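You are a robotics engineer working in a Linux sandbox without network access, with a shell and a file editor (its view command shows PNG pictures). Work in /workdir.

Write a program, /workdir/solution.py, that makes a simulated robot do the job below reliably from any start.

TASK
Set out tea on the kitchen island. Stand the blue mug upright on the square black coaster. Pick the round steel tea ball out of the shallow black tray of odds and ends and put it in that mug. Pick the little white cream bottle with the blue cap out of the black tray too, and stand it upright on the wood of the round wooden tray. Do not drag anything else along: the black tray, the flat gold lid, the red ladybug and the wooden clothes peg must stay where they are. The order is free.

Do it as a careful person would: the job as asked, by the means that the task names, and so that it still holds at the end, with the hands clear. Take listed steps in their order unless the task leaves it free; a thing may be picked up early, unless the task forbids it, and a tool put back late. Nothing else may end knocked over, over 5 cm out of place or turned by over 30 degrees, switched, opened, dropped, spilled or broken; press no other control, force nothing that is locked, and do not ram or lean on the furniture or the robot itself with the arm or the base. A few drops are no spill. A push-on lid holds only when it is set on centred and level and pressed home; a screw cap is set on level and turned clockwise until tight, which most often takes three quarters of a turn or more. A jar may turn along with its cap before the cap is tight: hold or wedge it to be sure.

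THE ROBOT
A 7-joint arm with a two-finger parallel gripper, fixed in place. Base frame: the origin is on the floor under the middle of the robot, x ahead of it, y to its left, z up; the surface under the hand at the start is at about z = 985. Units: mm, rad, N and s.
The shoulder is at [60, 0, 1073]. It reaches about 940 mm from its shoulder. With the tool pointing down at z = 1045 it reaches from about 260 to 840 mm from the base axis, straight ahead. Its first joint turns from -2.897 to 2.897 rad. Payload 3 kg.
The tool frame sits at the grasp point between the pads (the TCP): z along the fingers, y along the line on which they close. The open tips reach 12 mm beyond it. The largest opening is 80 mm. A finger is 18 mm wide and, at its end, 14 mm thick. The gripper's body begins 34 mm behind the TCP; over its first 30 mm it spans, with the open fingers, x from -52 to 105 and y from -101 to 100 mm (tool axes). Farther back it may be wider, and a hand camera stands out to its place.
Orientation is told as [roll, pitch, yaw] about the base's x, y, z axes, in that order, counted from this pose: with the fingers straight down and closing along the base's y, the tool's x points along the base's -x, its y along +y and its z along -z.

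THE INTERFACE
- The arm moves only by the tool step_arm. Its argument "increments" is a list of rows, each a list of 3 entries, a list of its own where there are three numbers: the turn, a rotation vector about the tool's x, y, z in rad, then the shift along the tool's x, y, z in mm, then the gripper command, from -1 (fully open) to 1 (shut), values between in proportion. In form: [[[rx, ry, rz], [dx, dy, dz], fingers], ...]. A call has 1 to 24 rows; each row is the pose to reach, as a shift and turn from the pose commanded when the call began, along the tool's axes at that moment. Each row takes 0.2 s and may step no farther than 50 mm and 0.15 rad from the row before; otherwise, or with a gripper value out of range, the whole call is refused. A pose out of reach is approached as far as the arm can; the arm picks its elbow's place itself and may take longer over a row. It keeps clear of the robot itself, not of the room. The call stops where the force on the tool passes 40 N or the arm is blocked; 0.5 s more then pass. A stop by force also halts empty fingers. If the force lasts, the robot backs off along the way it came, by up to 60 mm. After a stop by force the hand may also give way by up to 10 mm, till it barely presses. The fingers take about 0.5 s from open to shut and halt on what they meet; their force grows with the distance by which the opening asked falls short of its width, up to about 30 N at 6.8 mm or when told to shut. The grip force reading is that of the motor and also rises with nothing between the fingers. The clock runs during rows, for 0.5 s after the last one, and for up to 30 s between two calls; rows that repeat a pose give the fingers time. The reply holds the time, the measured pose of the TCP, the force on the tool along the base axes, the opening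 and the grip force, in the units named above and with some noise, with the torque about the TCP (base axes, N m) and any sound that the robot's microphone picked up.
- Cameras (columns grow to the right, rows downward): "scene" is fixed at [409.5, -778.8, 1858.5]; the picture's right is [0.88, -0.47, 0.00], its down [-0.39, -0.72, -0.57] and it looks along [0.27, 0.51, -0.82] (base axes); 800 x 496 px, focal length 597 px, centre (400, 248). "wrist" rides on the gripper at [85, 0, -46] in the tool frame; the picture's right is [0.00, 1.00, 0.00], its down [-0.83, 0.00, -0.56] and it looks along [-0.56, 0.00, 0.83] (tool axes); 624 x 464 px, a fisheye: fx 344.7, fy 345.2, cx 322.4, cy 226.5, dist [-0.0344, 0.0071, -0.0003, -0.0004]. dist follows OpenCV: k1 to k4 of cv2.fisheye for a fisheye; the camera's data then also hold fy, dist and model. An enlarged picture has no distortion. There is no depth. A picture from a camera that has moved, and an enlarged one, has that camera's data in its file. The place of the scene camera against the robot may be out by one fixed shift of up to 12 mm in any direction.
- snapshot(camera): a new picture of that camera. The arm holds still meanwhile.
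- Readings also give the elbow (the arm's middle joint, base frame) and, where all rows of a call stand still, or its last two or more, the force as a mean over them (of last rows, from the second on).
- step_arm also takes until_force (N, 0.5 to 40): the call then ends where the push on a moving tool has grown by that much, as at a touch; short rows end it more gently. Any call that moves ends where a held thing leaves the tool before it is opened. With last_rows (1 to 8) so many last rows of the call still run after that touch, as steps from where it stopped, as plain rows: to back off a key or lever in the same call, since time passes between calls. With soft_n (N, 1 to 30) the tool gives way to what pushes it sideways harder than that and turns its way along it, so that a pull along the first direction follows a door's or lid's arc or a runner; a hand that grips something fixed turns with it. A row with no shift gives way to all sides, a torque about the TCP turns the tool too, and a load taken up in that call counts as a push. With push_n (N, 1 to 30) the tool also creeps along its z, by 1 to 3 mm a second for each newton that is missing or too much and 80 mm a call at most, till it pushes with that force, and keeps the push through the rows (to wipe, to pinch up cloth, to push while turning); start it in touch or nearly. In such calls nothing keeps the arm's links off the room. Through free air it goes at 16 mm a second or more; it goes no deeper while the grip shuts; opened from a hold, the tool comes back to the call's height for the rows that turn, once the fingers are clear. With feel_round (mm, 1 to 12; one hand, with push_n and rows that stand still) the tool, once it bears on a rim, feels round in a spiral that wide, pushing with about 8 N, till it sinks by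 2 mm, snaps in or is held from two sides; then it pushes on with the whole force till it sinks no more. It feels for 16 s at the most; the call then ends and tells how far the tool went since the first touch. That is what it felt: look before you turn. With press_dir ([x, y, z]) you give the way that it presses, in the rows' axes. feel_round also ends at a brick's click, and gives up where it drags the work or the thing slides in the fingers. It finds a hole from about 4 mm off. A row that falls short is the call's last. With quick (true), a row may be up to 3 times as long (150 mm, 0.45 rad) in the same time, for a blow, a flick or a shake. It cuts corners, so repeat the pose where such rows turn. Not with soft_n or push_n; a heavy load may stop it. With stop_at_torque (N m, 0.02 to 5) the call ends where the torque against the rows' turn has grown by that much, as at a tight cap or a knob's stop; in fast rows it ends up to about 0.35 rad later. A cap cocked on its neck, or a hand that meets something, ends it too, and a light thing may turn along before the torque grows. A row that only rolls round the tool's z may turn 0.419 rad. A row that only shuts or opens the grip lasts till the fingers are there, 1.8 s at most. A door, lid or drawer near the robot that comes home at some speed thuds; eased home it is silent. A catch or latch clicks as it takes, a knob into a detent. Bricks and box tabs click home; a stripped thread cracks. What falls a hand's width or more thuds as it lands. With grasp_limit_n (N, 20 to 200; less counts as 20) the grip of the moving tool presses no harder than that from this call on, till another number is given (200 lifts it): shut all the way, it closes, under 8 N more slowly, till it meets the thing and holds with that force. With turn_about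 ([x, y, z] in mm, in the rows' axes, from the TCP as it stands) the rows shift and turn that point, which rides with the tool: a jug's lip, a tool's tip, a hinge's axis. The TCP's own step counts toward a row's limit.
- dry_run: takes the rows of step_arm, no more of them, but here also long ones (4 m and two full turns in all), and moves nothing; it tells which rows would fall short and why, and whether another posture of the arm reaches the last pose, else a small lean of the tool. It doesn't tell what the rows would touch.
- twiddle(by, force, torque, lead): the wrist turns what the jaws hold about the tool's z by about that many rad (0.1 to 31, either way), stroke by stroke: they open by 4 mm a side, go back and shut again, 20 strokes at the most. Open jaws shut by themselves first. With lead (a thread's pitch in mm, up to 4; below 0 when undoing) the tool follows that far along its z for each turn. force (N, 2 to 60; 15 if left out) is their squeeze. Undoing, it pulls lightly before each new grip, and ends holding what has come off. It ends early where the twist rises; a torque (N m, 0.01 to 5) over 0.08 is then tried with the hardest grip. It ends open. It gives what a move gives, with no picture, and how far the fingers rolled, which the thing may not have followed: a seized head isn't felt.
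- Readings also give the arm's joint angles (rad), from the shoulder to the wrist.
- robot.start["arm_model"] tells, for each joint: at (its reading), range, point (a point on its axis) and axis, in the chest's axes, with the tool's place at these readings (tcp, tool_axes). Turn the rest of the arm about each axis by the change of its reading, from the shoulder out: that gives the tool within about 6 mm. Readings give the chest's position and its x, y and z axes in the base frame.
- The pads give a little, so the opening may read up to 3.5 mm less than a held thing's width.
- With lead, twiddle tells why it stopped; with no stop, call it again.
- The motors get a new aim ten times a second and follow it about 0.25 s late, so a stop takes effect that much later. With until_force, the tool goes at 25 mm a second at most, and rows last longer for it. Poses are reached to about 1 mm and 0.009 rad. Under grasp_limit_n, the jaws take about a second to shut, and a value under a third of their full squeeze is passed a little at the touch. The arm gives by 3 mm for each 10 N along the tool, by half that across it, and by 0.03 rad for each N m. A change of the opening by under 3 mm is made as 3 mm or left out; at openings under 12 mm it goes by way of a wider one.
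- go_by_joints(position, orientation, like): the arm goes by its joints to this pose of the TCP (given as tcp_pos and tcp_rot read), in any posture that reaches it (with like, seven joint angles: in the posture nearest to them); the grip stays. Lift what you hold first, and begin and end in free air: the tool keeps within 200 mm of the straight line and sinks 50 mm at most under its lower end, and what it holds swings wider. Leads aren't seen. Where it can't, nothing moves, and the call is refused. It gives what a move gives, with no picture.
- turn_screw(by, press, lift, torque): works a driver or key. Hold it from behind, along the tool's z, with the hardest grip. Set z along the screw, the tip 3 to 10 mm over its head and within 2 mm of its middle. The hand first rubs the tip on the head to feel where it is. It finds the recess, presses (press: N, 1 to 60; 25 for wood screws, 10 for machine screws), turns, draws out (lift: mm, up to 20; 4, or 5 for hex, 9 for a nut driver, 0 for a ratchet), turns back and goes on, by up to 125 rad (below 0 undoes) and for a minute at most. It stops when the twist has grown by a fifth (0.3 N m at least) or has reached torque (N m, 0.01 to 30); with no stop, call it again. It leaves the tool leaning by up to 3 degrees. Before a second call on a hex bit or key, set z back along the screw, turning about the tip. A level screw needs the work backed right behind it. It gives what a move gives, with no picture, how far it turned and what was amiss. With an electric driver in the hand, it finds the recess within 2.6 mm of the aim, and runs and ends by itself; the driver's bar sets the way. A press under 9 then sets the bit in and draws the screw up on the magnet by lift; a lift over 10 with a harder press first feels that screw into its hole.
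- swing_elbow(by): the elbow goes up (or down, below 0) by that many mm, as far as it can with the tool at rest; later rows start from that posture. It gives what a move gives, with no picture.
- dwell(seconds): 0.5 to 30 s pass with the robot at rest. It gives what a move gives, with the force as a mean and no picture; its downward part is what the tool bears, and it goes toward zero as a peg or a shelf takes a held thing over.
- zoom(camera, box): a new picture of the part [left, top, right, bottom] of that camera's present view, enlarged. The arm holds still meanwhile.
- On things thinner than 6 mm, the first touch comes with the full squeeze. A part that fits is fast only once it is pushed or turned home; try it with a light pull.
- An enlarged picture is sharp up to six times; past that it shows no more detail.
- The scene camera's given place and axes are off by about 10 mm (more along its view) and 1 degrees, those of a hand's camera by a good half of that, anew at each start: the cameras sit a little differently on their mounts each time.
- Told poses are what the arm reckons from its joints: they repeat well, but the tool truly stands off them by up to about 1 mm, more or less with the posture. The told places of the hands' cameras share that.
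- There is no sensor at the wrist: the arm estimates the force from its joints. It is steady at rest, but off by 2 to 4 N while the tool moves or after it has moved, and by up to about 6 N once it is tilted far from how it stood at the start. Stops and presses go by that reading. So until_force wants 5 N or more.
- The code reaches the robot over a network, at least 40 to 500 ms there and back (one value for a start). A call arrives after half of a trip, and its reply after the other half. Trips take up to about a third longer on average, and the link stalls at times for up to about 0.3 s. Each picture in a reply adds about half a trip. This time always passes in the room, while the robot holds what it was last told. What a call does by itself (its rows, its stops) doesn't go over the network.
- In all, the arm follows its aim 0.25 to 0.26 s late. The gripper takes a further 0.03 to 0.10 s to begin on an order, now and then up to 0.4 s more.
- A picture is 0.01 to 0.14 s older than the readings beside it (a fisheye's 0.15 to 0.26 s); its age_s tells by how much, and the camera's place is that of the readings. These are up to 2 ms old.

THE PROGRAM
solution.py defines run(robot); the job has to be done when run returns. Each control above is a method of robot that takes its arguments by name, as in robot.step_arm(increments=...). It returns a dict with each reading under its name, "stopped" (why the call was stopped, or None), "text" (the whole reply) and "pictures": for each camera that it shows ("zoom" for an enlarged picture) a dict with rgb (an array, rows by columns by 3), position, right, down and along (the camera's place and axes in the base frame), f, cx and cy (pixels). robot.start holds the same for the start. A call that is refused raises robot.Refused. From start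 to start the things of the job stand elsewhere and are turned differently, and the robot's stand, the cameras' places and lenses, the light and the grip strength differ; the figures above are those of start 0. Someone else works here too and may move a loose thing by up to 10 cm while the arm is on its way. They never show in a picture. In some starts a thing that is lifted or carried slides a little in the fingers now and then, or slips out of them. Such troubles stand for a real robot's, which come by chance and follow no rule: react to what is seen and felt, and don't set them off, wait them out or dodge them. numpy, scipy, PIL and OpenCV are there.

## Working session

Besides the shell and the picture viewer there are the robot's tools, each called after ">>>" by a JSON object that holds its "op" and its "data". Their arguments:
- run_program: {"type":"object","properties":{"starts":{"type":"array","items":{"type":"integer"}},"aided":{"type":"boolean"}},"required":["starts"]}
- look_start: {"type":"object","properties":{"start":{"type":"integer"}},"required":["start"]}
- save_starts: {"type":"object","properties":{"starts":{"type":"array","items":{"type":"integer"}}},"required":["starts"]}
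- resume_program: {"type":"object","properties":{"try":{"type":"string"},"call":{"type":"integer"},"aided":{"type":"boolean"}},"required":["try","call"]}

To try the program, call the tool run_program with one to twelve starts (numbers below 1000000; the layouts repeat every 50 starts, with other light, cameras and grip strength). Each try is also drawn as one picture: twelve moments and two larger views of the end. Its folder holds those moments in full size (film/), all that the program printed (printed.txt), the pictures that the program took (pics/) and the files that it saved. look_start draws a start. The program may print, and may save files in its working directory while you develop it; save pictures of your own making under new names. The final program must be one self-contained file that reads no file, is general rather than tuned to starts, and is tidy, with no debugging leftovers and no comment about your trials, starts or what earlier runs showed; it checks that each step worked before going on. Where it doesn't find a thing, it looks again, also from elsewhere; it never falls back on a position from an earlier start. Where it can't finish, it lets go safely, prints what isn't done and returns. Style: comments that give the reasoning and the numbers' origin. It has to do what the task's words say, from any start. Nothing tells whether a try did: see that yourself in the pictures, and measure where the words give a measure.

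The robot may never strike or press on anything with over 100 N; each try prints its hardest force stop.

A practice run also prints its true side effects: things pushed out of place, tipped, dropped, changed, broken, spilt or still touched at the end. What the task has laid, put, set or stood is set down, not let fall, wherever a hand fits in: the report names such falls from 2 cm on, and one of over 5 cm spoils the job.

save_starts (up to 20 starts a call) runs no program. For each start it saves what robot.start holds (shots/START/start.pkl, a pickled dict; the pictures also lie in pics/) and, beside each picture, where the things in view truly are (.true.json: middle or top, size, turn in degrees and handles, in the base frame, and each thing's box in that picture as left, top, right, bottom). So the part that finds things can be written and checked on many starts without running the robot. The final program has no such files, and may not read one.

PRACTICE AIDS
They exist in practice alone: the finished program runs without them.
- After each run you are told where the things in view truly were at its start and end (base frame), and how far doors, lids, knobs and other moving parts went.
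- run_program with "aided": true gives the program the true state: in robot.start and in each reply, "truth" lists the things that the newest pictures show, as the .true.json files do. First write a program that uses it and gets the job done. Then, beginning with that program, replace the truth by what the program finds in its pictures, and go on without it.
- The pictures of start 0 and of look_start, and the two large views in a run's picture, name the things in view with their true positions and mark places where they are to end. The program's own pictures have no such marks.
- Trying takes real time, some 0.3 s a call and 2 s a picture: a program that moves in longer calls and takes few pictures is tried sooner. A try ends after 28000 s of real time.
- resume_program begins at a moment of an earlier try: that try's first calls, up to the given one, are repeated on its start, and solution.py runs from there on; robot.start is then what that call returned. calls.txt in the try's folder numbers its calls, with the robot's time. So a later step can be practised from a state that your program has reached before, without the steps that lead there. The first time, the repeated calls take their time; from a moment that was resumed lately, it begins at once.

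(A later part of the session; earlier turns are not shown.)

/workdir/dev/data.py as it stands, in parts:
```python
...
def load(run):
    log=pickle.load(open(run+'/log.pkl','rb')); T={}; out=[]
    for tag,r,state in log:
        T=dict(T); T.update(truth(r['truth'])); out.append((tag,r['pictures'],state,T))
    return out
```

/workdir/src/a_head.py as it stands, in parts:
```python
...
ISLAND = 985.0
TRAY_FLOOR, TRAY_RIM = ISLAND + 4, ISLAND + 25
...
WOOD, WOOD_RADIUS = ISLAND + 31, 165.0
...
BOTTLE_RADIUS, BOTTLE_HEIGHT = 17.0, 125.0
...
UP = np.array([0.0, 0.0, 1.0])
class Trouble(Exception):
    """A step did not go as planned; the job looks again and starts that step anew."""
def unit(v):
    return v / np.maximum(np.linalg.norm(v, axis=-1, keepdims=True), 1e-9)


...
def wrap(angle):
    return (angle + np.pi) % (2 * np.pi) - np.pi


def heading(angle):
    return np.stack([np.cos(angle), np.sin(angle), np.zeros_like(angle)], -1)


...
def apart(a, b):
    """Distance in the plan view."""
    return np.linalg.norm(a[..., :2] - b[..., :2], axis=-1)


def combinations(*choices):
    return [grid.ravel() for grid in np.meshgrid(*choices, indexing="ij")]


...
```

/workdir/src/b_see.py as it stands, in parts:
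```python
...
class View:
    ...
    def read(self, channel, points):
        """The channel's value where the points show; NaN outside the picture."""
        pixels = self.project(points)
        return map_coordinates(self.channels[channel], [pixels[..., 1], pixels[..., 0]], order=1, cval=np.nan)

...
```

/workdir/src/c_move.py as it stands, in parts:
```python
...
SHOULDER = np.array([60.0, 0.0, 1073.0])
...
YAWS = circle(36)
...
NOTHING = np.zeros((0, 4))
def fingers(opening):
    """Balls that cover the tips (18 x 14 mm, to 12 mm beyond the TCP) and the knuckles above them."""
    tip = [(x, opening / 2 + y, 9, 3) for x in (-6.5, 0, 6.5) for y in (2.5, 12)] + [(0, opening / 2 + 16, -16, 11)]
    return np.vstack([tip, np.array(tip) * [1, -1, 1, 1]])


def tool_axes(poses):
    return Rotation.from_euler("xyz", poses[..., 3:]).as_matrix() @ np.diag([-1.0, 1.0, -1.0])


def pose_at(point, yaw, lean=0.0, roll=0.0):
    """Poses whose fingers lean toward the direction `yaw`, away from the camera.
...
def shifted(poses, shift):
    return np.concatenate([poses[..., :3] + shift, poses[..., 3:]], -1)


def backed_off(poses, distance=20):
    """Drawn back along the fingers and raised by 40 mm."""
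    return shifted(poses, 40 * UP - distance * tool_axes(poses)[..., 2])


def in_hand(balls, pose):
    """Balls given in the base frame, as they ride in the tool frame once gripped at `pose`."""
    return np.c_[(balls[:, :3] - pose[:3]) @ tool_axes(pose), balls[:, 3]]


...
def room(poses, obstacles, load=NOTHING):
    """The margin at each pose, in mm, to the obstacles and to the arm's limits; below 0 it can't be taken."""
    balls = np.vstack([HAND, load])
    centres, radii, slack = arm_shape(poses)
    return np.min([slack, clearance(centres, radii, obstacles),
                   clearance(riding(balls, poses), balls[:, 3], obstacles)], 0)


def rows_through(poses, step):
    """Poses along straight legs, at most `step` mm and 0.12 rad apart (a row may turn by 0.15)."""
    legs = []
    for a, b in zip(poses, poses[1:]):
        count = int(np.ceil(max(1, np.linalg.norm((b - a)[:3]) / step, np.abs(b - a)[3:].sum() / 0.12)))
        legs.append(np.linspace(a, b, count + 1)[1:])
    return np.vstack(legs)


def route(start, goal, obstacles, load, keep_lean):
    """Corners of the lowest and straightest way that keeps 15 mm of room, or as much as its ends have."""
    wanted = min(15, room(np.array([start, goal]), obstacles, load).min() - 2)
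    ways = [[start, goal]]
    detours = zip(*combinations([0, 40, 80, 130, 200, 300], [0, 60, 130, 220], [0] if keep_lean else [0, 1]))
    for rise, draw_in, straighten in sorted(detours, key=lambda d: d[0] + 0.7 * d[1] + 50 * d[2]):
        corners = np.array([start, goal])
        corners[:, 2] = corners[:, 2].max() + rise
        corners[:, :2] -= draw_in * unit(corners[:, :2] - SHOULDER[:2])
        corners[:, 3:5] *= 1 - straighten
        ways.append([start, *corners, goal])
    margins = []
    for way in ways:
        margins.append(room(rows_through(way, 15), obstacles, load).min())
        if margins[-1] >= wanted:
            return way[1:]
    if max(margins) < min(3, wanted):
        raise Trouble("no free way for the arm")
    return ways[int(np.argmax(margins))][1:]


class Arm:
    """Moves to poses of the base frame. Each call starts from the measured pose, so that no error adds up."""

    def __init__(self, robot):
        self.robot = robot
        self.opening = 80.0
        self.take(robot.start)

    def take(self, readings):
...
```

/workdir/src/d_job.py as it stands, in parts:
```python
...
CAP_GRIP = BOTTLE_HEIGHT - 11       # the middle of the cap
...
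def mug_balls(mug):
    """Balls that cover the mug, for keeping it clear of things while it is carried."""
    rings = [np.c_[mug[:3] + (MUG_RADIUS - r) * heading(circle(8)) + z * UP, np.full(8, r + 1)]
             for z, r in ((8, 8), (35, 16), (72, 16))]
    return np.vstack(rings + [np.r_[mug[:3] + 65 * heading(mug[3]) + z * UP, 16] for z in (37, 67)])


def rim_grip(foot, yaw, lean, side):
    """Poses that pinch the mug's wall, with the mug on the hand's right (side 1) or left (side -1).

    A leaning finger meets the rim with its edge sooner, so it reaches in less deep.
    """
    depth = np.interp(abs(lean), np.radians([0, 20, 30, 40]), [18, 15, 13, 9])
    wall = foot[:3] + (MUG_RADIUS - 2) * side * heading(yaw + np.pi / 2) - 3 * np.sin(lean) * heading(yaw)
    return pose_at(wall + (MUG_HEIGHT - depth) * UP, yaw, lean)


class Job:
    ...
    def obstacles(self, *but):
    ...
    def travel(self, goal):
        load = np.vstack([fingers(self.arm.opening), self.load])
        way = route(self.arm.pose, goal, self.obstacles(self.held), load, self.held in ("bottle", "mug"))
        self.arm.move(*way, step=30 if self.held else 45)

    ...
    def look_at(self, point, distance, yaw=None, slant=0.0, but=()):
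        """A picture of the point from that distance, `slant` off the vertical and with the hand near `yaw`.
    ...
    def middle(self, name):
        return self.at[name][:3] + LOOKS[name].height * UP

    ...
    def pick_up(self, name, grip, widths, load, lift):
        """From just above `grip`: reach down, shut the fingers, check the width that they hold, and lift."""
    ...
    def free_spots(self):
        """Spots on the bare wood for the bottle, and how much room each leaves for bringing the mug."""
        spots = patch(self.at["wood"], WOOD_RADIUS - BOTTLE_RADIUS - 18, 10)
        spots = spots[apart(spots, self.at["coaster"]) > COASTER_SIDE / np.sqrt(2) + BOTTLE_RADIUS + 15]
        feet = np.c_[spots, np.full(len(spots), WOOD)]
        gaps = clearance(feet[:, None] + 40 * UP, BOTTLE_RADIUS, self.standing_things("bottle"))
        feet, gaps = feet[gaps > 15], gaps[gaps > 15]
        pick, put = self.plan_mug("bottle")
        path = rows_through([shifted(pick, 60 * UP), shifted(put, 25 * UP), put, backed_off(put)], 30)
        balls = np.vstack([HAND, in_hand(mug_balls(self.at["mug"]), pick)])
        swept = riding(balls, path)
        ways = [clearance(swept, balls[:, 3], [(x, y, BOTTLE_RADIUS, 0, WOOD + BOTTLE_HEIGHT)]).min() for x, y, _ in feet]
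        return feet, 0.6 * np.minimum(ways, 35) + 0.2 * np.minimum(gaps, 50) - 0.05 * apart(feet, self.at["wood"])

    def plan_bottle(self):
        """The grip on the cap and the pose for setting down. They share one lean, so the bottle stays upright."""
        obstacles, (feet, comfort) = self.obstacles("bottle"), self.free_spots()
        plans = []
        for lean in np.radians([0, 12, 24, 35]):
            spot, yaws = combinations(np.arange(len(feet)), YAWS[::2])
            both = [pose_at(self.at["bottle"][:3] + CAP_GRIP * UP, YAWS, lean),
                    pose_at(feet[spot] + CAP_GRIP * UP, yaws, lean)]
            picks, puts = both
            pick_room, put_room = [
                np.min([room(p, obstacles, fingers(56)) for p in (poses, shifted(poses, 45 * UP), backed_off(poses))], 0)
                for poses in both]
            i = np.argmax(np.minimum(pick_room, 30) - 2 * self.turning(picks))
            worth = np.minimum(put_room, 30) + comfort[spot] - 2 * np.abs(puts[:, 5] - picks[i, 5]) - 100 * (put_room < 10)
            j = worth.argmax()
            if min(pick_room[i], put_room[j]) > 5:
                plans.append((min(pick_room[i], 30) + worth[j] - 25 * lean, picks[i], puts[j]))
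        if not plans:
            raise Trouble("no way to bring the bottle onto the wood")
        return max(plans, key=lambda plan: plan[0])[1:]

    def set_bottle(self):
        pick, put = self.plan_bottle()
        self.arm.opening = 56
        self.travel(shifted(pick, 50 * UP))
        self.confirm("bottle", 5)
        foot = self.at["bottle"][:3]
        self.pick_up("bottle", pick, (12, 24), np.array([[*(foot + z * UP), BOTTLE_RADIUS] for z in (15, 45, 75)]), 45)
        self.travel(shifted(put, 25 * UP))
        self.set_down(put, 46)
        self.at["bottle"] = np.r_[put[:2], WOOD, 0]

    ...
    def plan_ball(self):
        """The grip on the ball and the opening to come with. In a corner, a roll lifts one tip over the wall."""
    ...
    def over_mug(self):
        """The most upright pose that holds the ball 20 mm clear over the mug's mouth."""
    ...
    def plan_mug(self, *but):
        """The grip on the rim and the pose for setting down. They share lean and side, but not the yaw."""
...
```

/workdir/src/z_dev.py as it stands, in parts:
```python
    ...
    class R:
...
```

>>> {"op": "run_program", "data": {"starts": [3,5,15], "aided": true}}

```text
start 3: the program ran to its end; ended at 42 s after 13 calls; force stops 0; side effects: none; picture: runs/012_start3/film.png
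truly, at the start (base frame, mm): mug middle [420.0, 663.0, 1031.0], turned -115.0 degrees; slate coaster middle [124.0, 719.0, 1020.0], turned 61.0 degrees; tea ball middle [230.0, 407.0, 1009.0], turned 45.0 degrees; miniature bottle middle [282.0, 472.0, 1051.0], turned 45.0 degrees; wooden turntable tray middle [40.0, 783.0, 1002.0], turned 41.0 degrees; canning lid middle [186.0, 363.0, 990.0], turned 45.0 degrees; ladybug magnet middle [238.0, 455.0, 998.0], turned 45.0 degrees; clothes peg middle [297.0, 417.0, 994.0], turned 45.0 degrees; black drip tray middle [230.0, 407.0, 997.0], turned 45.0 degrees
truly, at the end (base frame, mm): mug middle [420.0, 663.0, 1031.0], turned -115.0 degrees; slate coaster middle [124.0, 719.0, 1020.0], turned 61.0 degrees; tea ball middle [230.0, 407.0, 1009.0], turned 45.0 degrees; miniature bottle middle [282.0, 472.0, 1051.0], turned 45.0 degrees; wooden turntable tray middle [40.0, 783.0, 1002.0], turned 41.0 degrees; canning lid middle [186.0, 363.0, 990.0], turned 45.0 degrees; ladybug magnet middle [238.0, 455.0, 998.0], turned 45.0 degrees; clothes peg middle [297.0, 417.0, 994.0], turned 45.0 degrees; black drip tray middle [230.0, 407.0, 997.0], turned 45.0 degrees; dried flower bunch middle [96.0, 825.0, 1182.0], turned 41.0 degrees

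start 5: the program ran to its end; ended at 42 s after 13 calls; force stops 0; side effects: none; picture: runs/012_start5/film.png
truly, at the start (base frame, mm): mug middle [528.0, 593.0, 1031.0], turned 143.0 degrees; slate coaster middle [120.0, 723.0, 1020.0], turned 61.0 degrees; tea ball middle [226.0, 410.0, 1009.0], turned 45.0 degrees; miniature bottle middle [278.0, 476.0, 1051.0], turned 45.0 degrees; wooden turntable tray middle [36.0, 786.0, 1002.0], turned 41.0 degrees; canning lid middle [183.0, 366.0, 990.0], turned 45.0 degrees; ladybug magnet middle [235.0, 458.0, 998.0], turned 45.0 degrees; clothes peg middle [294.0, 421.0, 994.0], turned 45.0 degrees; black drip tray middle [226.0, 410.0, 997.0], turned 45.0 degrees; jar candle middle [-13.0, 797.0, 1063.0], turned 41.0 degrees; dried flower bunch middle [92.0, 829.0, 1182.0], turned 41.0 degrees
truly, at the end (base frame, mm): mug middle [528.0, 593.0, 1031.0], turned 143.0 degrees; slate coaster middle [120.0, 723.0, 1020.0], turned 61.0 degrees; tea ball middle [226.0, 410.0, 1009.0], turned 45.0 degrees; miniature bottle middle [278.0, 476.0, 1051.0], turned 45.0 degrees; wooden turntable tray middle [36.0, 786.0, 1002.0], turned 41.0 degrees; canning lid middle [183.0, 366.0, 990.0], turned 45.0 degrees; ladybug magnet middle [235.0, 458.0, 998.0], turned 45.0 degrees; clothes peg middle [294.0, 421.0, 994.0], turned 45.0 degrees; black drip tray middle [226.0, 410.0, 997.0], turned 45.0 degrees; dried flower bunch middle [92.0, 829.0, 1182.0], turned 41.0 degrees; orange vase middle [92.0, 829.0, 1107.0], turned 41.0 degrees; jar candle middle [-13.0, 797.0, 1063.0], turned 41.0 degrees; woven place mat middle [57.0, 778.0, 986.0], turned 41.0 degrees

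start 15: the program ran to its end; ended at 56 s after 16 calls; force stops 0; side effects: none; picture: runs/012_start15/film.png
truly, at the start (base frame, mm): mug middle [416.0, 563.0, 1031.0], turned -147.0 degrees; slate coaster middle [209.0, 705.0, 1020.0], turned 61.0 degrees; tea ball middle [315.0, 392.0, 1009.0], turned 45.0 degrees; miniature bottle middle [367.0, 457.0, 1051.0], turned 45.0 degrees; wooden turntable tray middle [125.0, 768.0, 1002.0], turned 41.0 degrees; canning lid middle [272.0, 348.0, 990.0], turned 45.0 degrees; ladybug magnet middle [324.0, 440.0, 998.0], turned 45.0 degrees; clothes peg middle [383.0, 402.0, 994.0], turned 45.0 degrees; black drip tray middle [315.0, 392.0, 997.0], turned 45.0 degrees; dried flower bunch middle [181.0, 810.0, 1182.0], turned 41.0 degrees
truly, at the end (base frame, mm): mug middle [416.0, 563.0, 1031.0], turned -147.0 degrees; slate coaster middle [209.0, 705.0, 1020.0], turned 61.0 degrees; tea ball middle [315.0, 392.0, 1009.0], turned 45.0 degrees; miniature bottle middle [367.0, 457.0, 1051.0], turned 45.0 degrees; wooden turntable tray middle [125.0, 768.0, 1002.0], turned 41.0 degrees; canning lid middle [272.0, 348.0, 990.0], turned 45.0 degrees; ladybug magnet middle [324.0, 440.0, 998.0], turned 45.0 degrees; clothes peg middle [383.0, 402.0, 994.0], turned 45.0 degrees; black drip tray middle [315.0, 392.0, 997.0], turned 45.0 degrees; dried flower bunch middle [181.0, 810.0, 1182.0], turned 41.0 degrees; jar candle middle [76.0, 778.0, 1063.0], turned 41.0 degrees
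```

```bash
cd /workdir && for s in 3 5 15; do grep -A12 -E "TEXT|TROUBLE" runs/012_start$s/out.txt | cut -c1-1200; done; python - <<'E'
import pickle,numpy as np
np.set_printoptions(suppress=True,precision=2,linewidth=200)
m=pickle.load(open('/workdir/runs/012_start3/moves.pkl','rb'))
print(m[0][2].keys())
for p0,k,r in m: print(p0, len(k['increments']), r['tcp_pos'], r['tcp_rot'], [r[a] for a in r if 'joint' in a], r['elbow'])
s=pickle.load(open('/workdir/shots/3/start.pkl','rb'))
print(s['arm_model'])
E
```

```text
    TEXT time_s: 42.2 | tcp_pos: [-20.9, 485.6, 1405.6] | tcp_rot: [0.003, -0.419, 1.402] | ft_force: [0.9, -0.6, -0.2] | wrist_torque: [0.17, -0.14, 0.14] | gripper_width: 80.1 | finger_force: 0.0 | joint angles: [2.58, -0.415, -0.55, 1.67, -0.454, 1.475, 0.59] | elbow: [137.1, 3.0, 1390.0] | out of reach, approached as far as the arm can: row 15 (row 15: the arm would meet the robot's body; short by 2.0 mm and 0.087 rad) | joints allow a turn about the tool's z of: [0.0, -4.189] | chest position: [-0.1, 0.0, 1073.0] | chest axes: [[1.0, 0.0, 0.0], [0.0, 1.0, 0.0], [0.0, 0.0, 1.0]]
TROUBLE the arm fell short of its aim time_s: 42.2
tcp_pos: [-20.9, 485.6, 1405.6]
tcp_rot: [0.003, -0.419, 1.402]
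ft_force: [0.9, -0.6, -0.2]
wrist_torque: [0.17, -0.14, 0.14]
gripper_width: 80.1
finger_force: 0.0
joint angles: [2.58, -0.415, -0.55, 1.67, -0.454, 1.475, 0.59]
elbow: [137.1, 3.0, 1390.0]
out of reach, approached as far as the arm can: row 15 (row 15: the arm would meet the robot's body; short by 2.0 mm and 0.087 rad)
joints allow a turn about the tool's z of: [0.0, -4.189]
chest position: [-0.1, 0.0, 1073.0]
chest axes: [[1.0, 0.0, 0.0], [0.0, 1.0, 0.0], [0.0, 0.0, 1.0]]
    TEXT time_s: 55.4 | tcp_pos: [6.8, 496.9, 1404.6] | tcp_rot: [-0.004, -0.646, 0.527] | ft_force: [2.4, 0.1, 3.0] | wrist_torque: [-0.27, 0.38, -0.22] | gripper_width: 80.0 | finger_force: 0.0 | joint angles: [2.852, -0.284, -0.714, 1.546, -0.852, 1.773, 1.436] | elbow: [102.9, 42.9, 1393.9] | out of reach, approached as far as the arm can: row 2 (row 2: the arm would meet the robot's body; short by 3.0 mm and 0.087 rad) | joints allow a turn about the tool's z of: [0.0, -5.061] | chest position: [0.1, 0.0, 1072.9] | chest axes: [[1.0, 0.0, -0.0001], [0.0, 1.0, 0.0], [0.0001, 0.0, 1.0]]
TROUBLE the arm fell short of its aim time_s: 55.4
tcp_pos: [6.8, 496.9, 1404.6]
tcp_rot: [-0.004, -0.646, 0.527]
ft_force: [2.4, 0.1, 3.0]
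wrist_torque: [-0.27, 0.38, -0.22]
gripper_width: 80.0
finger_force: 0.0
joint angles: [2.852, -0.284, -0.714, 1.546, -0.852, 1.773, 1.436]
elbow: [102.9, 42.9, 1393.9]
out of reach, approached as far as the arm can: row 2 (row 2: the arm would meet the robot's body; short by 3.0 mm and 0.087 rad)
joints allow a turn about the tool's z of: [0.0, -5.061]
chest position: [0.1, 0.0, 1072.9]
chest axes: [[1.0, 0.0, -0.0001], [0.0, 1.0, 0.0], [0.0001, 0.0, 1.0]]
dict_keys(['stopped', 'text', 'time_s', 'tcp_pos', 'tcp_rot', 'ft_force', 'wrist_torque', 'gripper_width', 'finger_force', 'joint angles', 'elbow', "joints allow a turn about the tool's z of", 'chest position', 'chest axes'])
[ 317.4  285.3 1398.     0.    -0.    -0. ] 9 [248.6, 337.6, 1251.0] [0.002, 0.527, -0.351] [[0.658, -0.442, 0.106, 2.08, 0.518, 1.735, 1.126], [1.047, -6.109]] [6.1, -30.0, 1394.2]
[ 248.6   337.6  1251.      0.      0.53   -0.35] 19 [227.6, 414.0, 1226.1] [-0.003, 0.0, 1.227] [[0.951, -0.363, 0.194, 2.049, 0.066, 1.45, -0.101], [2.269, -3.665]] [26.1, -20.8, 1397.1]
[ 227.6   414.   1226.1    -0.      0.      1.23] 16 [186.2, 420.1, 1222.6] [0.002, 0.175, 2.792] [[1.169, -0.375, 0.154, 2.073, -0.119, 1.457, -1.466], [3.84, -2.269]] [33.0, -31.8, 1397.0]
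[ 186.2   420.1  1222.6     0.      0.17    2.79] 15 [221.8, 400.3, 1226.5] [0.002, -0.002, -2.095] [[1.395, -0.405, -0.168, 2.084, -0.068, 1.461, -2.941], [5.411, -1.396]] [64.9, -50.9, 1395.0]
[ 221.8   400.3  1226.5     0.     -0.      4.19] 14 [50.3, 676.2, 1405.7] [-0.004, 0.525, -1.925] [[1.621, 0.241, 0.026, 1.054, -0.218, 1.365, -2.721], [4.887, -0.873]] [50.1, 154.9, 1360.1]
[  50.3   676.2  1405.7    -0.      0.53    4.36] 24 [11.7, 472.2, 1405.4] [-0.007, -0.011, 2.664] [[2.519, -0.115, -0.757, 1.278, -0.08, 1.936, -0.927], [2.967, -2.618]] [73.9, 60.0, 1394.0]
[  11.7   472.2  1405.4    -0.01   -0.01    2.66] 24 [-20.9, 485.6, 1405.6] [0.003, -0.419, 1.402] [[2.58, -0.415, -0.55, 1.67, -0.454, 1.475, 0.59], [0.0, -4.189]] [137.1, 3.0, 1390.0]
{'at': [0.68714, -0.37333, 0.10228, 1.59645, 0.03944, 1.91515, 0.79709], 'range': [[-2.86234, 2.86234], [-1.72788, 1.72788], [-2.86234, 2.86234], [0.10472, 3.03687], [-2.86234, 2.86234], [-0.57596, 3.12414], [-3.64774, 2.07694]], 'point': [[60.0, 0.0, 0.0], [60.0, 0.0, 0.0], [-29.1, -73.1, 294.2], [24.6, -18.1, 324.2], [255.6, 222.3, 531.8], [255.6, 222.3, 531.8], [317.3, 285.2, 424.9]], 'axis': [[0.0, 0.0, 1.0], [-0.6343, 0.7731, 0.0], [-0.282, -0.2313, 0.9311], [-0.7044, 0.7088, -0.0372], [0.6584, 0.6721, 0.3388], [-0.7143, 0.6998, -0.0001], [0.0009, 0.0008, -1.0]], 'slides': [False, False, False, False, False, False, False], 'tcp': [317.4, 285.3, 324.9], 'tool_axes': [[-1.0, 0.0014, -0.0009], [0.0014, 1.0, 0.0008], [0.0009, 0.0008, -1.0]]}
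```

```bash
cd /workdir && cat dev/t_plan.py | head -50; python - <<'E'
import pickle,glob,numpy as np
np.set_printoptions(suppress=True,precision=0,linewidth=200)
import json
L={}
N = {'mug':'mug','slate coaster':'coaster','tea ball':'ball','miniature bottle':'bottle','canning lid':'lid','ladybug magnet':'ladybug','black drip tray':'tray','wooden turntable tray':'wood','orange vase':'vase','jar candle':'candle','clothes peg':'peg'}
for s in range(20):
    T={}
    for f in glob.glob(f'shots/{s}/pics/*.true.json')+glob.glob(f'shots/{s}/*.true.json'):
        d=json.load(open(f)); d=d if isinstance(d,list) else d.get('things',d)
        for o in d:
            n=N.get(o['name'])
            if not n: continue
            y=np.radians(o['yaw']); c=np.array(o['centre'][:2],float)
            if n=='mug': c-=19.5*np.array([np.cos(y),np.sin(y)])
            T[n]=np.r_[c,o['centre'][2]-20 if n=='ball' else o['foot_top_z'][0],y]
    for f in sorted(glob.glob(f'runs/01[01]_start{s}/log.pkl')):
        for e in pickle.load(open(f,'rb')):
            for n in('vase','candle','wood','coaster'):
                if n in e[2] and n not in T: T[n]=e[2][n][:4]
    st=pickle.load(open(f'shots/{s}/start.pkl','rb'))
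    T['tcp']=np.array(st['tcp_pos'])
    L[s]=T
    w=T['wood']; R=lambda n,o: (np.array([[np.cos(o[3]),np.sin(o[3])],[-np.sin(o[3]),np.cos(o[3])]])@(T[n]-o)[:2]) if n in T else None
    print(s,'wood',w[:2],round(np.degrees(w[3])),'d',round(np.hypot(w[0]-60,w[1])),'vase',R('vase',w),'candle',R('candle',w),'coaster',R('coaster',w),'tray',R('tray',w),round(np.degrees(T['tray'][3]-w[3])),'mug',R('mug',w),'bottle',R('bottle',T['tray']))
pickle.dump(L,open('dev/layouts.pkl','wb'))
E
```

```text
import sys,json,time; sys.path.insert(0,'dev')
from plan0 import *
L=pickle.load(open('runs/004_start19/log.pkl','rb'))
for t,r in L[3:12]:
    if 'tcp_pos' not in r: continue
    p=np.r_[r['tcp_pos'],r['tcp_rot']][None]; R,w,e,f,sp,q6,q7=posture(p); print(t,e.round(),r['elbow'],q6.round(2),q7.round(2),r['joint angles'][5:])
for s in range(20):
    T={o['name']:o for o in json.load(open(f'shots/{s}/pics/000_scene.true.json'))['things']}
    b=T['black drip tray']; y=np.radians(b['yaw']); R=np.array([[np.cos(y),-np.sin(y)],[np.sin(y),np.cos(y)]]); c=np.array(b['centre'][:2])
    obst=vase_shape(c+R@[201,391])+[(*(c+R@[103,447]),46,WOOD,1112),(0,0,3000,0,TABLE),(*(c+R@[131,401]),165,0,WOOD)]
    h=np.radians(T['mug']['yaw']); m=np.array(T['mug']['centre'][:2])-19.5*np.array([np.cos(h),np.sin(h)]); co=np.array(T['slate coaster']['centre'][:2])
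    t0=time.time(); B=plan_mug(m,h,TABLE,co,COASTER_TOP,obst)
    # least lean for dropping the ball in where the mug stands
    yaws=np.radians(np.arange(0,360,10.)); need=[l for l in range(0,50,3) if room(pose_at([*m,1105],yaws,np.radians(l)),obst).max()>5][:1]
    need2=[l for l in range(0,50,3) if room(pose_at([*co,1144],yaws,np.radians(l)),obst).max()>8][:1]
    print(s,'mugR %.0f'%np.hypot(*m),'coR %.0f'%np.hypot(*co),np.round(B[:5],0),np.degrees(B[5:]).round(),'ball lean',need,need2,round(time.time()-t0,1))
0 wood [ 834. -224.] -49 d 806 vase [70. -5.] candle [-30.  40.] coaster [  23. -103.] tray [-103. -409.] 4 mug [ 152. -400.] bottle [82. 10.]
1 wood [631. 522.] -4 d 774 vase [71. -5.] candle [-30.  40.] coaster [  22. -104.] tray [-103. -409.] 4 mug [ 316. -486.] bottle [83. 10.]
2 wood [ 54. 663.] 41 d 663 vase [70. -5.] candle [-30.  40.] coaster [  21. -103.] tray [-104. -409.] 4 mug [ 146. -297.] bottle [83. 10.]
3 wood [ 40. 783.] 41 d 783 vase [70. -5.] candle [-30.  40.] coaster [  21. -103.] tray [-103. -408.] 4 mug [ 226. -332.] bottle [83.  9.]
4 wood [581. 434.] -4 d 678 vase None candle None coaster [  22. -104.] tray [-103. -409.] 4 mug [ 274. -362.] bottle [83. 10.]
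5 wood [ 36. 786.] 41 d 786 vase [70. -4.] candle [-30.  40.] coaster [  22. -103.] tray [-103. -408.] 4 mug [ 249. -488.] bottle [83. 10.]
6 wood [ 58. 667.] 41 d 667 vase None candle None coaster [  22. -103.] tray [-103. -408.] 4 mug [ 168. -552.] bottle [83.  9.]
7 wood [581. 318.] -4 d 610 vase [71. -5.] candle [-30.  40.] coaster [  22. -104.] tray [-103. -409.] 4 mug [  58. -537.] bottle [83. 10.]
8 wood [238. 706.] 41 d 728 vase None candle [-30.  40.] coaster [-50. -71.] tray [-103. -409.] 4 mug [  26. -557.] bottle [82. 10.]
9 wood [229. 664.] 41 d 685 vase [70. -5.] candle [-30.  40.] coaster [-66. -88.] tray [-103. -408.] 4 mug [ 319. -384.] bottle [83.  9.]
10 wood [252. 861.] 41 d 882 vase [71. -6.] candle [-29.  40.] coaster [  23. -103.] tray [-103. -409.] 4 mug [ 154. -317.] bottle [83. 11.]
11 wood [581. 567.] -4 d 770 vase None candle None coaster [  22. -104.] tray [-103. -409.] 4 mug [ 219. -597.] bottle [83. 10.]
12 wood [581. 243.] -4 d 575 vase [71. -5.] candle [-30.  40.] coaster [  22. -104.] tray [-103. -409.] 4 mug [ 275. -533.] bottle [83. 10.]
13 wood [324. 640.] 41 d 692 vase [70. -5.] candle [-30.  40.] coaster [  22. -103.] tray [-103. -408.] 4 mug [ 110. -481.] bottle [83. 10.]
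14 wood [583. 609.] -49 d 803 vase [70. -5.] candle [-30.  40.] coaster [  21. -103.] tray [-104. -409.] 4 mug [ 328. -377.] bottle [83. 10.]
15 wood [125. 768.] 41 d 771 vase [70. -5.] candle [-30.  40.] coaster [  22. -103.] tray [-103. -408.] 4 mug [ 104. -348.] bottle [83.  9.]
16 wood [695. 156.] -139 d 654 vase [71. -6.] candle [-30.  39.] coaster [  22. -104.] tray [-103. -409.] 4 mug [ 298. -488.] bottle [82. 10.]
17 wood [581. 244.] -4 d 575 vase [71. -5.] candle [-30.  40.] coaster [  22. -104.] tray [-103. -409.] 4 mug [ 289. -389.] bottle [83. 10.]
18 wood [670. 381.] -4 d 719 vase [71. -5.] candle [-30.  40.] coaster [  22. -104.] tray [-103. -409.] 4 mug [ 315. -392.] bottle [83. 10.]
19 wood [631. 138.] -4 d 587 vase [71. -5.] candle [-30.  40.] coaster [  22. -104.] tray [-103. -409.] 4 mug [ 295. -437.] bottle [83. 10.]
```

```bash
cd /workdir && python - <<'E'
s=open('src/c_move.py').read()
a=s.index("def route("); b=s.index("class Arm:")
s=s[:a]+'''def least_room(starts, ends, obstacles, load):
    """The least margin along each of the straight legs."""
    starts, ends = np.broadcast_arrays(np.atleast_2d(starts), ends)
    poses = np.linspace(starts, ends, 3 + int(length(starts, ends).max() / 20), axis=1)
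    return room(poses.reshape(-1, 6), obstacles, load).reshape(len(starts), -1).min(1)


def route(start, goal, obstacles, load, keep_lean):
    """Corners of a short way to the goal, or None.

    The hand gets out of the tight spot at either end without turning, and turns on the leg between the two,
    which is to keep 15 mm of room. `keep_lean` is for a load that has to stay upright.
    """
    rise, inward, aside, straighten = combinations([0, 40, 90, 160, 260], [0, 60, 130, 220], [0, -90, 90],
                                                   [0] if keep_lean else [0, 1])
    exits = []
    for end in (start, goal):
        toward = unit((SHOULDER - end[:3]) * [1, 1, 0])
        ways_out = shifted(np.tile(end, (len(rise), 1)), np.c_[inward, aside, rise] @ [toward, np.cross(UP, toward), UP])
        ways_out[:, 3:5] *= 1 - straighten[:, None]
        wanted = min(15, room(end[None], obstacles, load)[0] - 2)
        exits.append(ways_out[least_room(end, ways_out, obstacles, load) >= wanted])
    first, second = (ways[index] for ways, index in zip(exits, combinations(*[range(len(ways)) for ways in exits])))
    order = np.argsort(length(start, first) + length(first, second) + length(second, goal))
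    order = order[np.unique(np.geomspace(1, len(order), 600).astype(int)) - 1]      # all short ways, few long ones
    best, way = 3, None
    for batch in np.array_split(order, len(order) // 20 + 1):
        margins = np.minimum(least_room(first[batch], second[batch], obstacles, load), 15)
        if margins.max() > best:
            best, way = margins.max(), [first[batch[margins.argmax()]], second[batch[margins.argmax()]], goal]
        if best == 15:
            break
    return way


'''+s[b:]
s=s.replace('''def rows_through(poses, step):''','''def length(a, b):
    """How far the hand goes between two poses; its rim is some 100 mm from the TCP."""
    return np.linalg.norm((b - a)[..., :3], axis=-1) + 100 * np.linalg.norm((b - a)[..., 3:], axis=-1)


def rows_through(poses, step):''')
open('src/c_move.py','w').write(s)
E
cat > dev/sim.py <<'E'
"""Kinematic dry test of the planning on true / synthetic layouts."""
import sys,pickle,time,numpy as np
src=''.join(open(f'/workdir/src/{f}.py').read() for f in('a_head','b_see','c_move','d_job'))
exec(src)
L=pickle.load(open('/workdir/dev/layouts.pkl','rb'))
def rot(a): return np.array([[np.cos(a),-np.sin(a)],[np.sin(a),np.cos(a)]])
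def complete(T):
    T={k:v.copy() for k,v in T.items()}; w=T['wood']
    T['vase']=np.r_[w[:2]+rot(w[3])@[70,-5],WOOD,0]; T['candle']=np.r_[w[:2]+rot(w[3])@[-30,40],WOOD,0]
    for n,z in(('wood',ISLAND),('tray',ISLAND),('mug',ISLAND),('coaster',WOOD),('bottle',TRAY_FLOOR),('ball',TRAY_FLOOR)): T[n][2]=z
    return T
def synth(seed):
    g=np.random.default_rng(seed)
    while True:
        T=complete(L[int(g.integers(20))]); M=complete(L[int(g.integers(20))])
        T['mug']=np.r_[T['wood'][:2]+rot(T['wood'][3]-M['wood'][3])@(M['mug']-M['wood'])[:2]+g.normal(0,30,2),ISLAND,g.uniform(-3.14,3.14)]
        a=np.radians(g.choice([-139,-139,-94,-49,-49,-4,41,86,-184]))-T['wood'][3]; c=np.r_[g.uniform(-100,900),g.uniform(-800,900)]; w=T['wood'][:2].copy()
        for k in T:
            if k!='tcp': T[k][:2]=c+rot(a)@(T[k][:2]-w); T[k][3]+=a
        d={k:np.hypot(T[k][0]-60,T[k][1]) for k in T}; b={k:np.arctan2(T[k][1],T[k][0]-60) for k in T}
        if 400<d['tray']<760 and 450<d['coaster']<815 and 430<d['mug']<815 and d['bottle']<780 and d['wood']>450 and d['vase']>d['coaster']-60 and max(abs(b[k]) for k in('tray','coaster','mug'))<1.65 and apart(T['mug'],T['tray'])>190 and apart(T['mug'],T['wood'])>290:
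            T['tcp']=np.r_[SHOULDER[:2]+450*unit(T['tray'][:2]-SHOULDER[:2]),1400]; return T
class FakeArm:
    def __init__(s,p): s.pose=pose_at(p,0.); s.opening=80; s.dist=0
    def move(s,*goals,step=0):
        for g in goals: s.dist+=length(s.pose,g); s.pose=g
def trial(T):
    j=Job.__new__(Job); j.arm=FakeArm(T['tcp']); j.at={k:v.copy() for k,v in T.items() if k not in('tcp','peg')}; j.vase_doubt=0; j.held=None; j.load=NOTHING; j.snapshot=lambda:None
    out={}; stage='start'
    def take(name,p,balls,lift): j.held,j.load=name,in_hand(balls,p); j.arm.pose=shifted(p,lift*UP)
    def leave(p): j.held,j.load=None,NOTHING; j.arm.pose=backed_off(p)
    try:
        for n in('mug','bottle'): stage='look '+n; j.look_at(j.middle(n),210,but=[n])
        stage='plan bottle'; pick,put=j.plan_bottle(); j.arm.opening=56; out.update(bl=-np.degrees(pick[4]),r=apart(put,T['wood']),broom=room(put[None],j.obstacles('bottle'),fingers(56))[0])
        stage='to bottle'; j.travel(shifted(pick,50*UP)); take('bottle',pick,bottle_balls(j.at['bottle']),45)
        stage='carry bottle'; j.travel(shifted(put,25*UP)); leave(put); j.at['bottle']=np.r_[put[:2],WOOD,0]
        for n in('bottle','ball'): stage='look2 '+n; j.look_at(j.middle(n),210,but=[n])
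        stage='plan ball'; pick,j.arm.opening=j.plan_ball(); j.travel(shifted(pick,-55*tool_axes(pick)[:,2])); take('ball',pick,np.array([[*j.middle('ball'),22]]),45)
        stage='over mug'; o=j.over_mug(); j.travel(o); out['ol']=-np.degrees(o[4]); j.held,j.load=None,NOTHING
        for n in('mug','coaster','mug'): stage='look3 '+n; j.look_at(j.middle(n),210,but=[n])
        stage='plan mug'; pick,put=j.plan_mug(); j.arm.opening=26; out.update(ml=-np.degrees(pick[4]),mroom=min(room(np.array([pick,put]),j.obstacles('mug'),fingers(26))))
        stage='to mug'; j.travel(backed_off(pick)); take('mug',pick,mug_balls(j.at['mug']),35)
        stage='carry mug'; j.travel(shifted(put,22*UP)); leave(put); j.at['mug']=np.r_[T['coaster'][:2],WOOD+8,T['mug'][3]+put[5]-pick[5]]
        for n in('mug','bottle'): stage='look4 '+n; j.look_at(j.middle(n),210,but=[n])
        stage='ok'
    except Trouble as t: stage+=': '+str(t)
    out['path']=j.arm.dist
    return stage,out
def one(s):
    T=complete(L[s]) if s<20 else synth(s); t=time.process_time(); st,o=trial(T)
    return s,st,'%d %s yaw %.0f d co %.0f mug %.0f %s cpu %.1f'%(s,st,np.degrees(wrap(T['wood'][3])),apart(T['coaster'],SHOULDER),apart(T['mug'],SHOULDER),' '.join('%s %.0f'%kv for kv in o.items()),time.process_time()-t)
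if __name__=='__main__':
    from multiprocessing import Pool
    with Pool() as p: R=p.map(one,range(int(sys.argv[1]),int(sys.argv[2])),1)
    for s,st,l in R:
        if s<20 or st!='ok': print(l)
    print(sum(r[1]=='ok' for r in R),'of',len(R))
E
python - <<'E'
s=open('/workdir/src/d_job.py').read()
s=s.replace('''def rim_grip(''','''def bottle_balls(bottle):
    return np.array([[*(bottle[:3] + z * UP), BOTTLE_RADIUS] for z in (15, 45, 75)])


def rim_grip(''')
s=s.replace('''        foot = self.at["bottle"][:3]
        self.pick_up("bottle", pick, (12, 24), np.array([[*(foot + z * UP), BOTTLE_RADIUS] for z in (15, 45, 75)]), 45)
''','''        self.pick_up("bottle", pick, (12, 24), bottle_balls(self.at["bottle"]), 45)
''')
s=s.replace('''        self.arm.move(*way, step=30 if self.held else 45)''','''        if way is None:
            raise Trouble("no free way for the arm")
        self.arm.move(*way, step=30 if self.held else 45)''')
open('/workdir/src/d_job.py','w').write(s)
E
nproc; OMP_NUM_THREADS=1 python dev/sim.py 0 80
```

```text
2
0 ok yaw -49 d co 775 mug 830 bl 0 r 130 broom 30 ol 25 ml 34 mroom 34 path 5336 cpu 4.4
1 ok yaw -4 d co 719 mug 853 bl 0 r 124 broom 28 ol 30 ml 34 mroom 27 path 6576 cpu 4.6
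2 ok yaw 41 d co 604 mug 613 bl 0 r 121 broom 33 ol 0 ml 27 mroom 26 path 5101 cpu 4.3
3 ok yaw 41 d co 722 mug 774 bl 0 r 128 broom 27 ol 10 ml 27 mroom 36 path 5296 cpu 4.4
4 ok yaw -4 d co 629 mug 771 bl 0 r 124 broom 28 ol 10 ml 40 mroom 33 path 5323 cpu 4.3
5 ok yaw 41 d co 725 mug 756 bl 0 r 128 broom 27 ol 5 ml 40 mroom 29 path 5701 cpu 4.4
6 ok yaw 41 d co 610 mug 606 bl 0 r 121 broom 33 ol 0 ml 40 mroom 34 path 5050 cpu 4.3
7 ok yaw -4 d co 577 mug 585 bl 0 r 112 broom 35 ol 0 ml 34 mroom 31 path 4670 cpu 4.3
8 ok yaw 41 d co 648 mug 639 bl 0 r 128 broom 30 ol 0 ml 10 mroom 31 path 5631 cpu 4.1
9 ok yaw 41 d co 582 mug 882 bl 0 r 130 broom 33 ol 40 ml 40 mroom 28 path 7540 cpu 4.5
10 ok yaw 41 d co 845 mug 888 bl 12 r 125 broom 33 ol 40 ml 40 mroom 29 path 6173 cpu 4.7
11 ok yaw -4 d co 708 mug 699 bl 0 r 112 broom 35 ol 0 ml 40 mroom 35 path 5444 cpu 4.3
12 ok yaw -4 d co 553 mug 818 bl 0 r 124 broom 28 ol 20 ml 34 mroom 28 path 6293 cpu 4.5
13 ok yaw 41 d co 674 mug 749 bl 0 r 124 broom 31 ol 5 ml 34 mroom 37 path 5891 cpu 4.7
14 ok yaw -49 d co 697 mug 468 bl 24 r 126 broom 57 ol 0 ml 34 mroom 37 path 5491 cpu 4.7
15 ok yaw 41 d co 721 mug 684 bl 0 r 121 broom 33 ol 0 ml 27 mroom 37 path 4385 cpu 4.6
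16 ok yaw -139 d co 592 mug 341 bl 24 r 124 broom 22 ol 0 ml 40 mroom 24 path 5650 cpu 4.8
17 ok yaw -4 d co 554 mug 799 bl 0 r 124 broom 28 ol 15 ml 34 mroom 28 path 5639 cpu 4.8
18 ok yaw -4 d co 683 mug 898 bl 0 r 130 broom 26 ol 45 ml 40 mroom 31 path 6325 cpu 4.9
19 ok yaw -4 d co 587 mug 894 bl 0 r 130 broom 26 ol 40 ml 40 mroom 38 path 6503 cpu 4.9
22 plan bottle: no way to bring the bottle onto the wood yaw -139 d co 752 mug 508 path 566 cpu 1.4
37 plan bottle: no way to bring the bottle onto the wood yaw -94 d co 813 mug 559 path 640 cpu 1.5
78 of 80
```

```bash
cd /workdir && cat > dev/t_b.py <<'E'
from sim import *
for s in map(int,sys.argv[1:]):
    T=complete(L[s]) if s<20 else synth(s)
    j=Job.__new__(Job); j.arm=FakeArm(T['tcp']); j.at={k:v.copy() for k,v in T.items() if k not in('tcp','peg')}; j.vase_doubt=0; j.held=None; j.load=NOTHING
    print(s,{k:T[k][:2].round() for k in('wood','vase','coaster','mug','bottle')})
    ob=j.obstacles('bottle'); feet,comfort=j.free_spots(); w=T['wood']
    for lean in (0,12,24,35,45,55,65):
        spot,yaws=combinations(np.arange(len(feet)),YAWS)
        puts=pose_at(feet[spot]+CAP_GRIP*UP,yaws,np.radians(lean)); picks=pose_at(T['bottle'][:3]+CAP_GRIP*UP,YAWS,np.radians(lean))
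        r=[room(p,ob,fingers(56)) for p in(puts,shifted(puts,25*UP),shifted(puts,45*UP),backed_off(puts))]
        m=np.min(r,0); i=m.argmax(); i2=np.min(r[:2],0).argmax()
        print(lean,'pick %.0f'%room(picks,ob,fingers(56)).max(),'put %.0f'%m[i],(rot(-w[3])@(feet[spot[i]]-w[:3])[:2]).round(),'comfort %.0f'%comfort[spot[i]],'only25 %.0f'%np.min(r[:2],0)[i2])
E
cd dev; python t_b.py 22 37 16
```

```text
22 {'wood': array([894.,  -5.]), 'vase': array([838., -48.]), 'coaster': array([809.,  58.]), 'mug': array([454., 321.]), 'bottle': array([652., 305.])}
0 pick 81 put -126 [116.  58.] comfort 19 only25 -98
12 pick 80 put -59 [116.  58.] comfort 19 only25 -48
24 pick 79 put -23 [-85. -98.] comfort 6 only25 -15
35 pick 79 put 3 [-79. -91.] comfort 11 only25 10
45 pick 64 put 19 [-85. -98.] comfort 6 only25 24
55 pick 47 put 39 [-85. -98.] comfort 6 only25 40
65 pick 29 put 25 [-94. -77.] comfort 19 only25 28
37 {'wood': array([775., 553.]), 'vase': array([766., 483.]), 'coaster': array([671., 537.]), 'mug': array([455., 396.]), 'bottle': array([385., 601.])}
0 pick 81 put -282 [116.  58.] comfort 19 only25 -257
12 pick 80 put -181 [116.  58.] comfort 19 only25 -164
24 pick 79 put -90 [116.  58.] comfort 19 only25 -77
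35 pick 79 put -25 [ -73. -105.] comfort 7 only25 -14
45 pick 64 put 2 [ -73. -105.] comfort 7 only25 12
55 pick 47 put 19 [ -73. -105.] comfort 7 only25 25
65 pick 29 put 34 [ -73. -105.] comfort 7 only25 35
16 {'wood': array([695., 156.]), 'vase': array([639., 114.]), 'coaster': array([610., 220.]), 'mug': array([150., 328.]), 'bottle': array([453., 467.])}
0 pick 81 put -5 [-85. -98.] comfort 24 only25 -5
12 pick 80 put 12 [-109.  -64.] comfort 25 only25 17
24 pick 79 put 25 [-85. -98.] comfort 24 only25 25
35 pick 77 put 27 [-116.  -58.] comfort 24 only25 29
45 pick 61 put 23 [-116.  -58.] comfort 24 only25 25
55 pick 44 put 37 [ 41. 123.] comfort 24 only25 45
65 pick 28 put 40 [ 41. 123.] comfort 24 only25 53
```

```bash
cd /workdir && python - <<'E'
s=open('src/d_job.py').read()
s=s.replace("for lean in np.radians([0, 12, 24, 35]):","for lean in np.radians([0, 12, 24, 35, 45, 55]):")
s=s.replace("WOOD_RADIUS - BOTTLE_RADIUS - 18, 10)","WOOD_RADIUS - BOTTLE_RADIUS - 18, 10)")
s=s.replace("""0.6 * np.minimum(ways, 35) + 0.2 * np.minimum(gaps, 50) - 0.05 * apart(feet, self.at["wood"])""","""0.6 * np.minimum(ways, 35) + 0.2 * np.minimum(gaps, 40) - 0.4 * np.maximum(apart(feet, self.at["wood"]), 100)""")
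open('src/d_job.py','w').write(s)
s=open('dev/sim.py').read()
s=s.replace("450<d['coaster']<815 and 430<d['mug']<815","450<d['coaster']<865 and 330<d['mug']<960").replace("d['bottle']<780","d['bottle']<800")
open('dev/sim.py','w').write(s)
E
OMP_NUM_THREADS=1 python dev/sim.py 0 170
```

```text
0 ok yaw -49 d co 775 mug 830 bl 0 r 117 broom 35 ol 25 ml 34 mroom 34 path 5822 cpu 5.1
1 ok yaw -4 d co 719 mug 853 bl 0 r 108 broom 29 ol 30 ml 34 mroom 27 path 7079 cpu 5.2
2 ok yaw 41 d co 604 mug 613 bl 0 r 112 broom 31 ol 0 ml 27 mroom 26 path 5127 cpu 5.0
3 ok yaw 41 d co 722 mug 774 bl 0 r 108 broom 29 ol 10 ml 27 mroom 36 path 5779 cpu 5.0
4 ok yaw -4 d co 629 mug 771 bl 0 r 108 broom 29 ol 10 ml 40 mroom 33 path 5550 cpu 5.0
5 ok yaw 41 d co 725 mug 756 bl 0 r 108 broom 29 ol 5 ml 40 mroom 29 path 6153 cpu 5.0
6 ok yaw 41 d co 610 mug 606 bl 0 r 108 broom 29 ol 0 ml 40 mroom 34 path 5038 cpu 5.0
7 ok yaw -4 d co 577 mug 585 bl 0 r 108 broom 29 ol 0 ml 34 mroom 31 path 4726 cpu 5.0
8 ok yaw 41 d co 648 mug 639 bl 0 r 122 broom 30 ol 0 ml 10 mroom 31 path 5654 cpu 4.6
9 ok yaw 41 d co 582 mug 882 bl 0 r 126 broom 30 ol 40 ml 40 mroom 28 path 7603 cpu 5.0
10 ok yaw 41 d co 845 mug 888 bl 24 r 95 broom 36 ol 40 ml 40 mroom 29 path 6173 cpu 5.4
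11 ok yaw -4 d co 708 mug 699 bl 0 r 108 broom 29 ol 0 ml 40 mroom 37 path 5468 cpu 5.0
12 ok yaw -4 d co 553 mug 818 bl 0 r 108 broom 29 ol 20 ml 34 mroom 28 path 6838 cpu 5.2
13 ok yaw 41 d co 674 mug 749 bl 0 r 108 broom 29 ol 5 ml 34 mroom 40 path 5955 cpu 5.3
14 ok yaw -49 d co 697 mug 468 bl 24 r 104 broom 36 ol 0 ml 34 mroom 29 path 5512 cpu 5.1
15 ok yaw 41 d co 721 mug 684 bl 0 r 112 broom 31 ol 0 ml 27 mroom 37 path 4437 cpu 5.1
16 ok yaw -139 d co 592 mug 341 bl 24 r 117 broom 21 ol 0 ml 40 mroom 24 path 5667 cpu 5.3
17 ok yaw -4 d co 554 mug 799 bl 0 r 108 broom 29 ol 15 ml 34 mroom 28 path 6234 cpu 5.2
18 ok yaw -4 d co 683 mug 898 bl 0 r 120 broom 30 ol 45 ml 40 mroom 31 path 6653 cpu 5.3
19 ok yaw -4 d co 587 mug 894 bl 0 r 120 broom 30 ol 40 ml 40 mroom 38 path 6851 cpu 5.2
27 plan bottle: no way to bring the mug onto the coaster yaw -4 d co 636 mug 931 path 1088 cpu 0.6
41 plan bottle: no way to bring the mug onto the coaster yaw -49 d co 634 mug 933 path 960 cpu 0.7
51 plan bottle: no way to bring the mug onto the coaster yaw 86 d co 607 mug 960 path 1052 cpu 0.6
52 plan bottle: no way to bring the mug onto the coaster yaw -49 d co 773 mug 906 path 934 cpu 0.6
61 plan bottle: no way to bring the mug onto the coaster yaw -49 d co 864 mug 960 path 1069 cpu 0.8
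63 plan bottle: no way to bring the mug onto the coaster yaw -4 d co 780 mug 947 path 993 cpu 0.7
78 plan bottle: no way to bring the mug onto the coaster yaw 41 d co 677 mug 948 path 977 cpu 0.7
82 plan bottle: no way to bring the mug onto the coaster yaw -49 d co 698 mug 937 path 1083 cpu 0.7
94 plan bottle: no way to bring the mug onto the coaster yaw -49 d co 618 mug 930 path 947 cpu 0.6
102 plan bottle: no way to bring the mug onto the coaster yaw -49 d co 655 mug 944 path 1017 cpu 0.7
103 plan bottle: no way to bring the mug onto the coaster yaw -4 d co 616 mug 943 path 977 cpu 0.6
105 plan bottle: no way to bring the mug onto the coaster yaw -49 d co 748 mug 930 path 917 cpu 0.6
107 plan bottle: no way to bring the bottle onto the wood yaw -49 d co 853 mug 521 path 705 cpu 1.8
136 plan bottle: no way to bring the mug onto the coaster yaw -4 d co 855 mug 951 path 989 cpu 0.6
156 of 170
```

```bash
cd /workdir/dev && python - <<'E'
from sim import *
for s in range(20):
    T=L[s]; m=T['mug'][:2]+19.5*heading(T['mug'][3])[:2]
    print(s,m.round(),'base %.0f'%np.hypot(*m),'shoulder %.0f'%np.hypot(m[0]-60,m[1]),'axis %.0f'%apart(T['mug'],SHOULDER),'wood %.0f %.0f'%(np.hypot(*T['wood'][:2]),apart(T['wood'],SHOULDER)),'tray',T['tray'][:2].round(),'%.0f'%apart(T['tray'],SHOULDER), T['tcp'])
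E
```

```text
0 [ 651. -605.] base 889 shoulder 846 axis 830 wood 864 806 tray [ 458. -415.] 575 [ 372.9 -360.1 1340.1]
1 [896.  25.] base 896 shoulder 836 axis 853 wood 819 774 tray [500. 121.] 456 [ 342.3  373.9 1304.5]
2 [342. 526.] base 627 shoulder 597 axis 613 wood 665 663 tray [244. 286.] 340 [  17.4  508.1 1319.2]
3 [420. 663.] base 785 shoulder 754 axis 774 wood 784 783 tray [230. 407.] 441 [ 317.4  285.2 1398. ]
4 [821.  71.] base 824 shoulder 764 axis 771 wood 725 678 tray [450.  33.] 391 [ 357.   146.5 1343. ]
5 [528. 593.] base 794 shoulder 755 axis 756 wood 787 786 tray [226. 410.] 442 [ -90.1  434.1 1268.2]
6 [564. 371.] base 675 shoulder 626 axis 606 wood 670 667 tray [248. 291.] 346 [ 357.3  255.8 1289.2]
7 [ 583. -229.] base 626 shoulder 571 axis 585 wood 662 610 tray [450. -83.] 399 [ 540.7  -88.1 1349.8]
8 [624. 283.] base 685 shoulder 631 axis 639 wood 745 728 tray [429. 330.] 495 [  32.9  384.2 1301.9]
9 [741. 580.] base 941 shoulder 895 axis 882 wood 702 685 tray [419. 288.] 460 [ 304.3  322.6 1370.7]
10 [576. 703.] base 909 shoulder 872 axis 888 wood 897 882 tray [443. 485.] 618 [ 372.9  187.8 1360.8]
11 [774. -54.] base 776 shoulder 716 axis 699 wood 812 770 tray [450. 166.] 424 [ 460.6  152.4 1298.9]
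12 [ 837. -302.] base 890 shoulder 834 axis 818 wood 630 575 tray [ 450. -158.] 421 [ 480.   -70.1 1397.8]
13 [731. 332.] base 803 shoulder 749 axis 749 wood 717 692 tray [514. 264.] 525 [ 118.   543.9 1309.8]
14 [503. 131.] base 520 shoulder 462 axis 468 wood 843 803 tray [206. 419.] 444 [ 198.7  361.8 1368.8]
15 [416. 563.] base 700 shoulder 666 axis 684 wood 778 771 tray [315. 392.] 468 [ 187.4  393.7 1313.9]
16 [144. 347.] base 376 shoulder 357 axis 341 wood 712 654 tray [504. 532.] 693 [ 202.6  447.2 1314.5]
17 [ 823. -161.] base 839 shoulder 780 axis 799 wood 630 575 tray [ 450. -157.] 420 [ 437.8 -209.6 1366.8]
18 [938. -35.] base 939 shoulder 879 axis 898 wood 771 719 tray [539. -20.] 479 [ 527.2  -32.6 1359.7]
19 [ 884. -335.] base 945 shoulder 889 axis 894 wood 646 587 tray [ 500. -263.] 513 [ 464.4 -167.5 1326.6]
```

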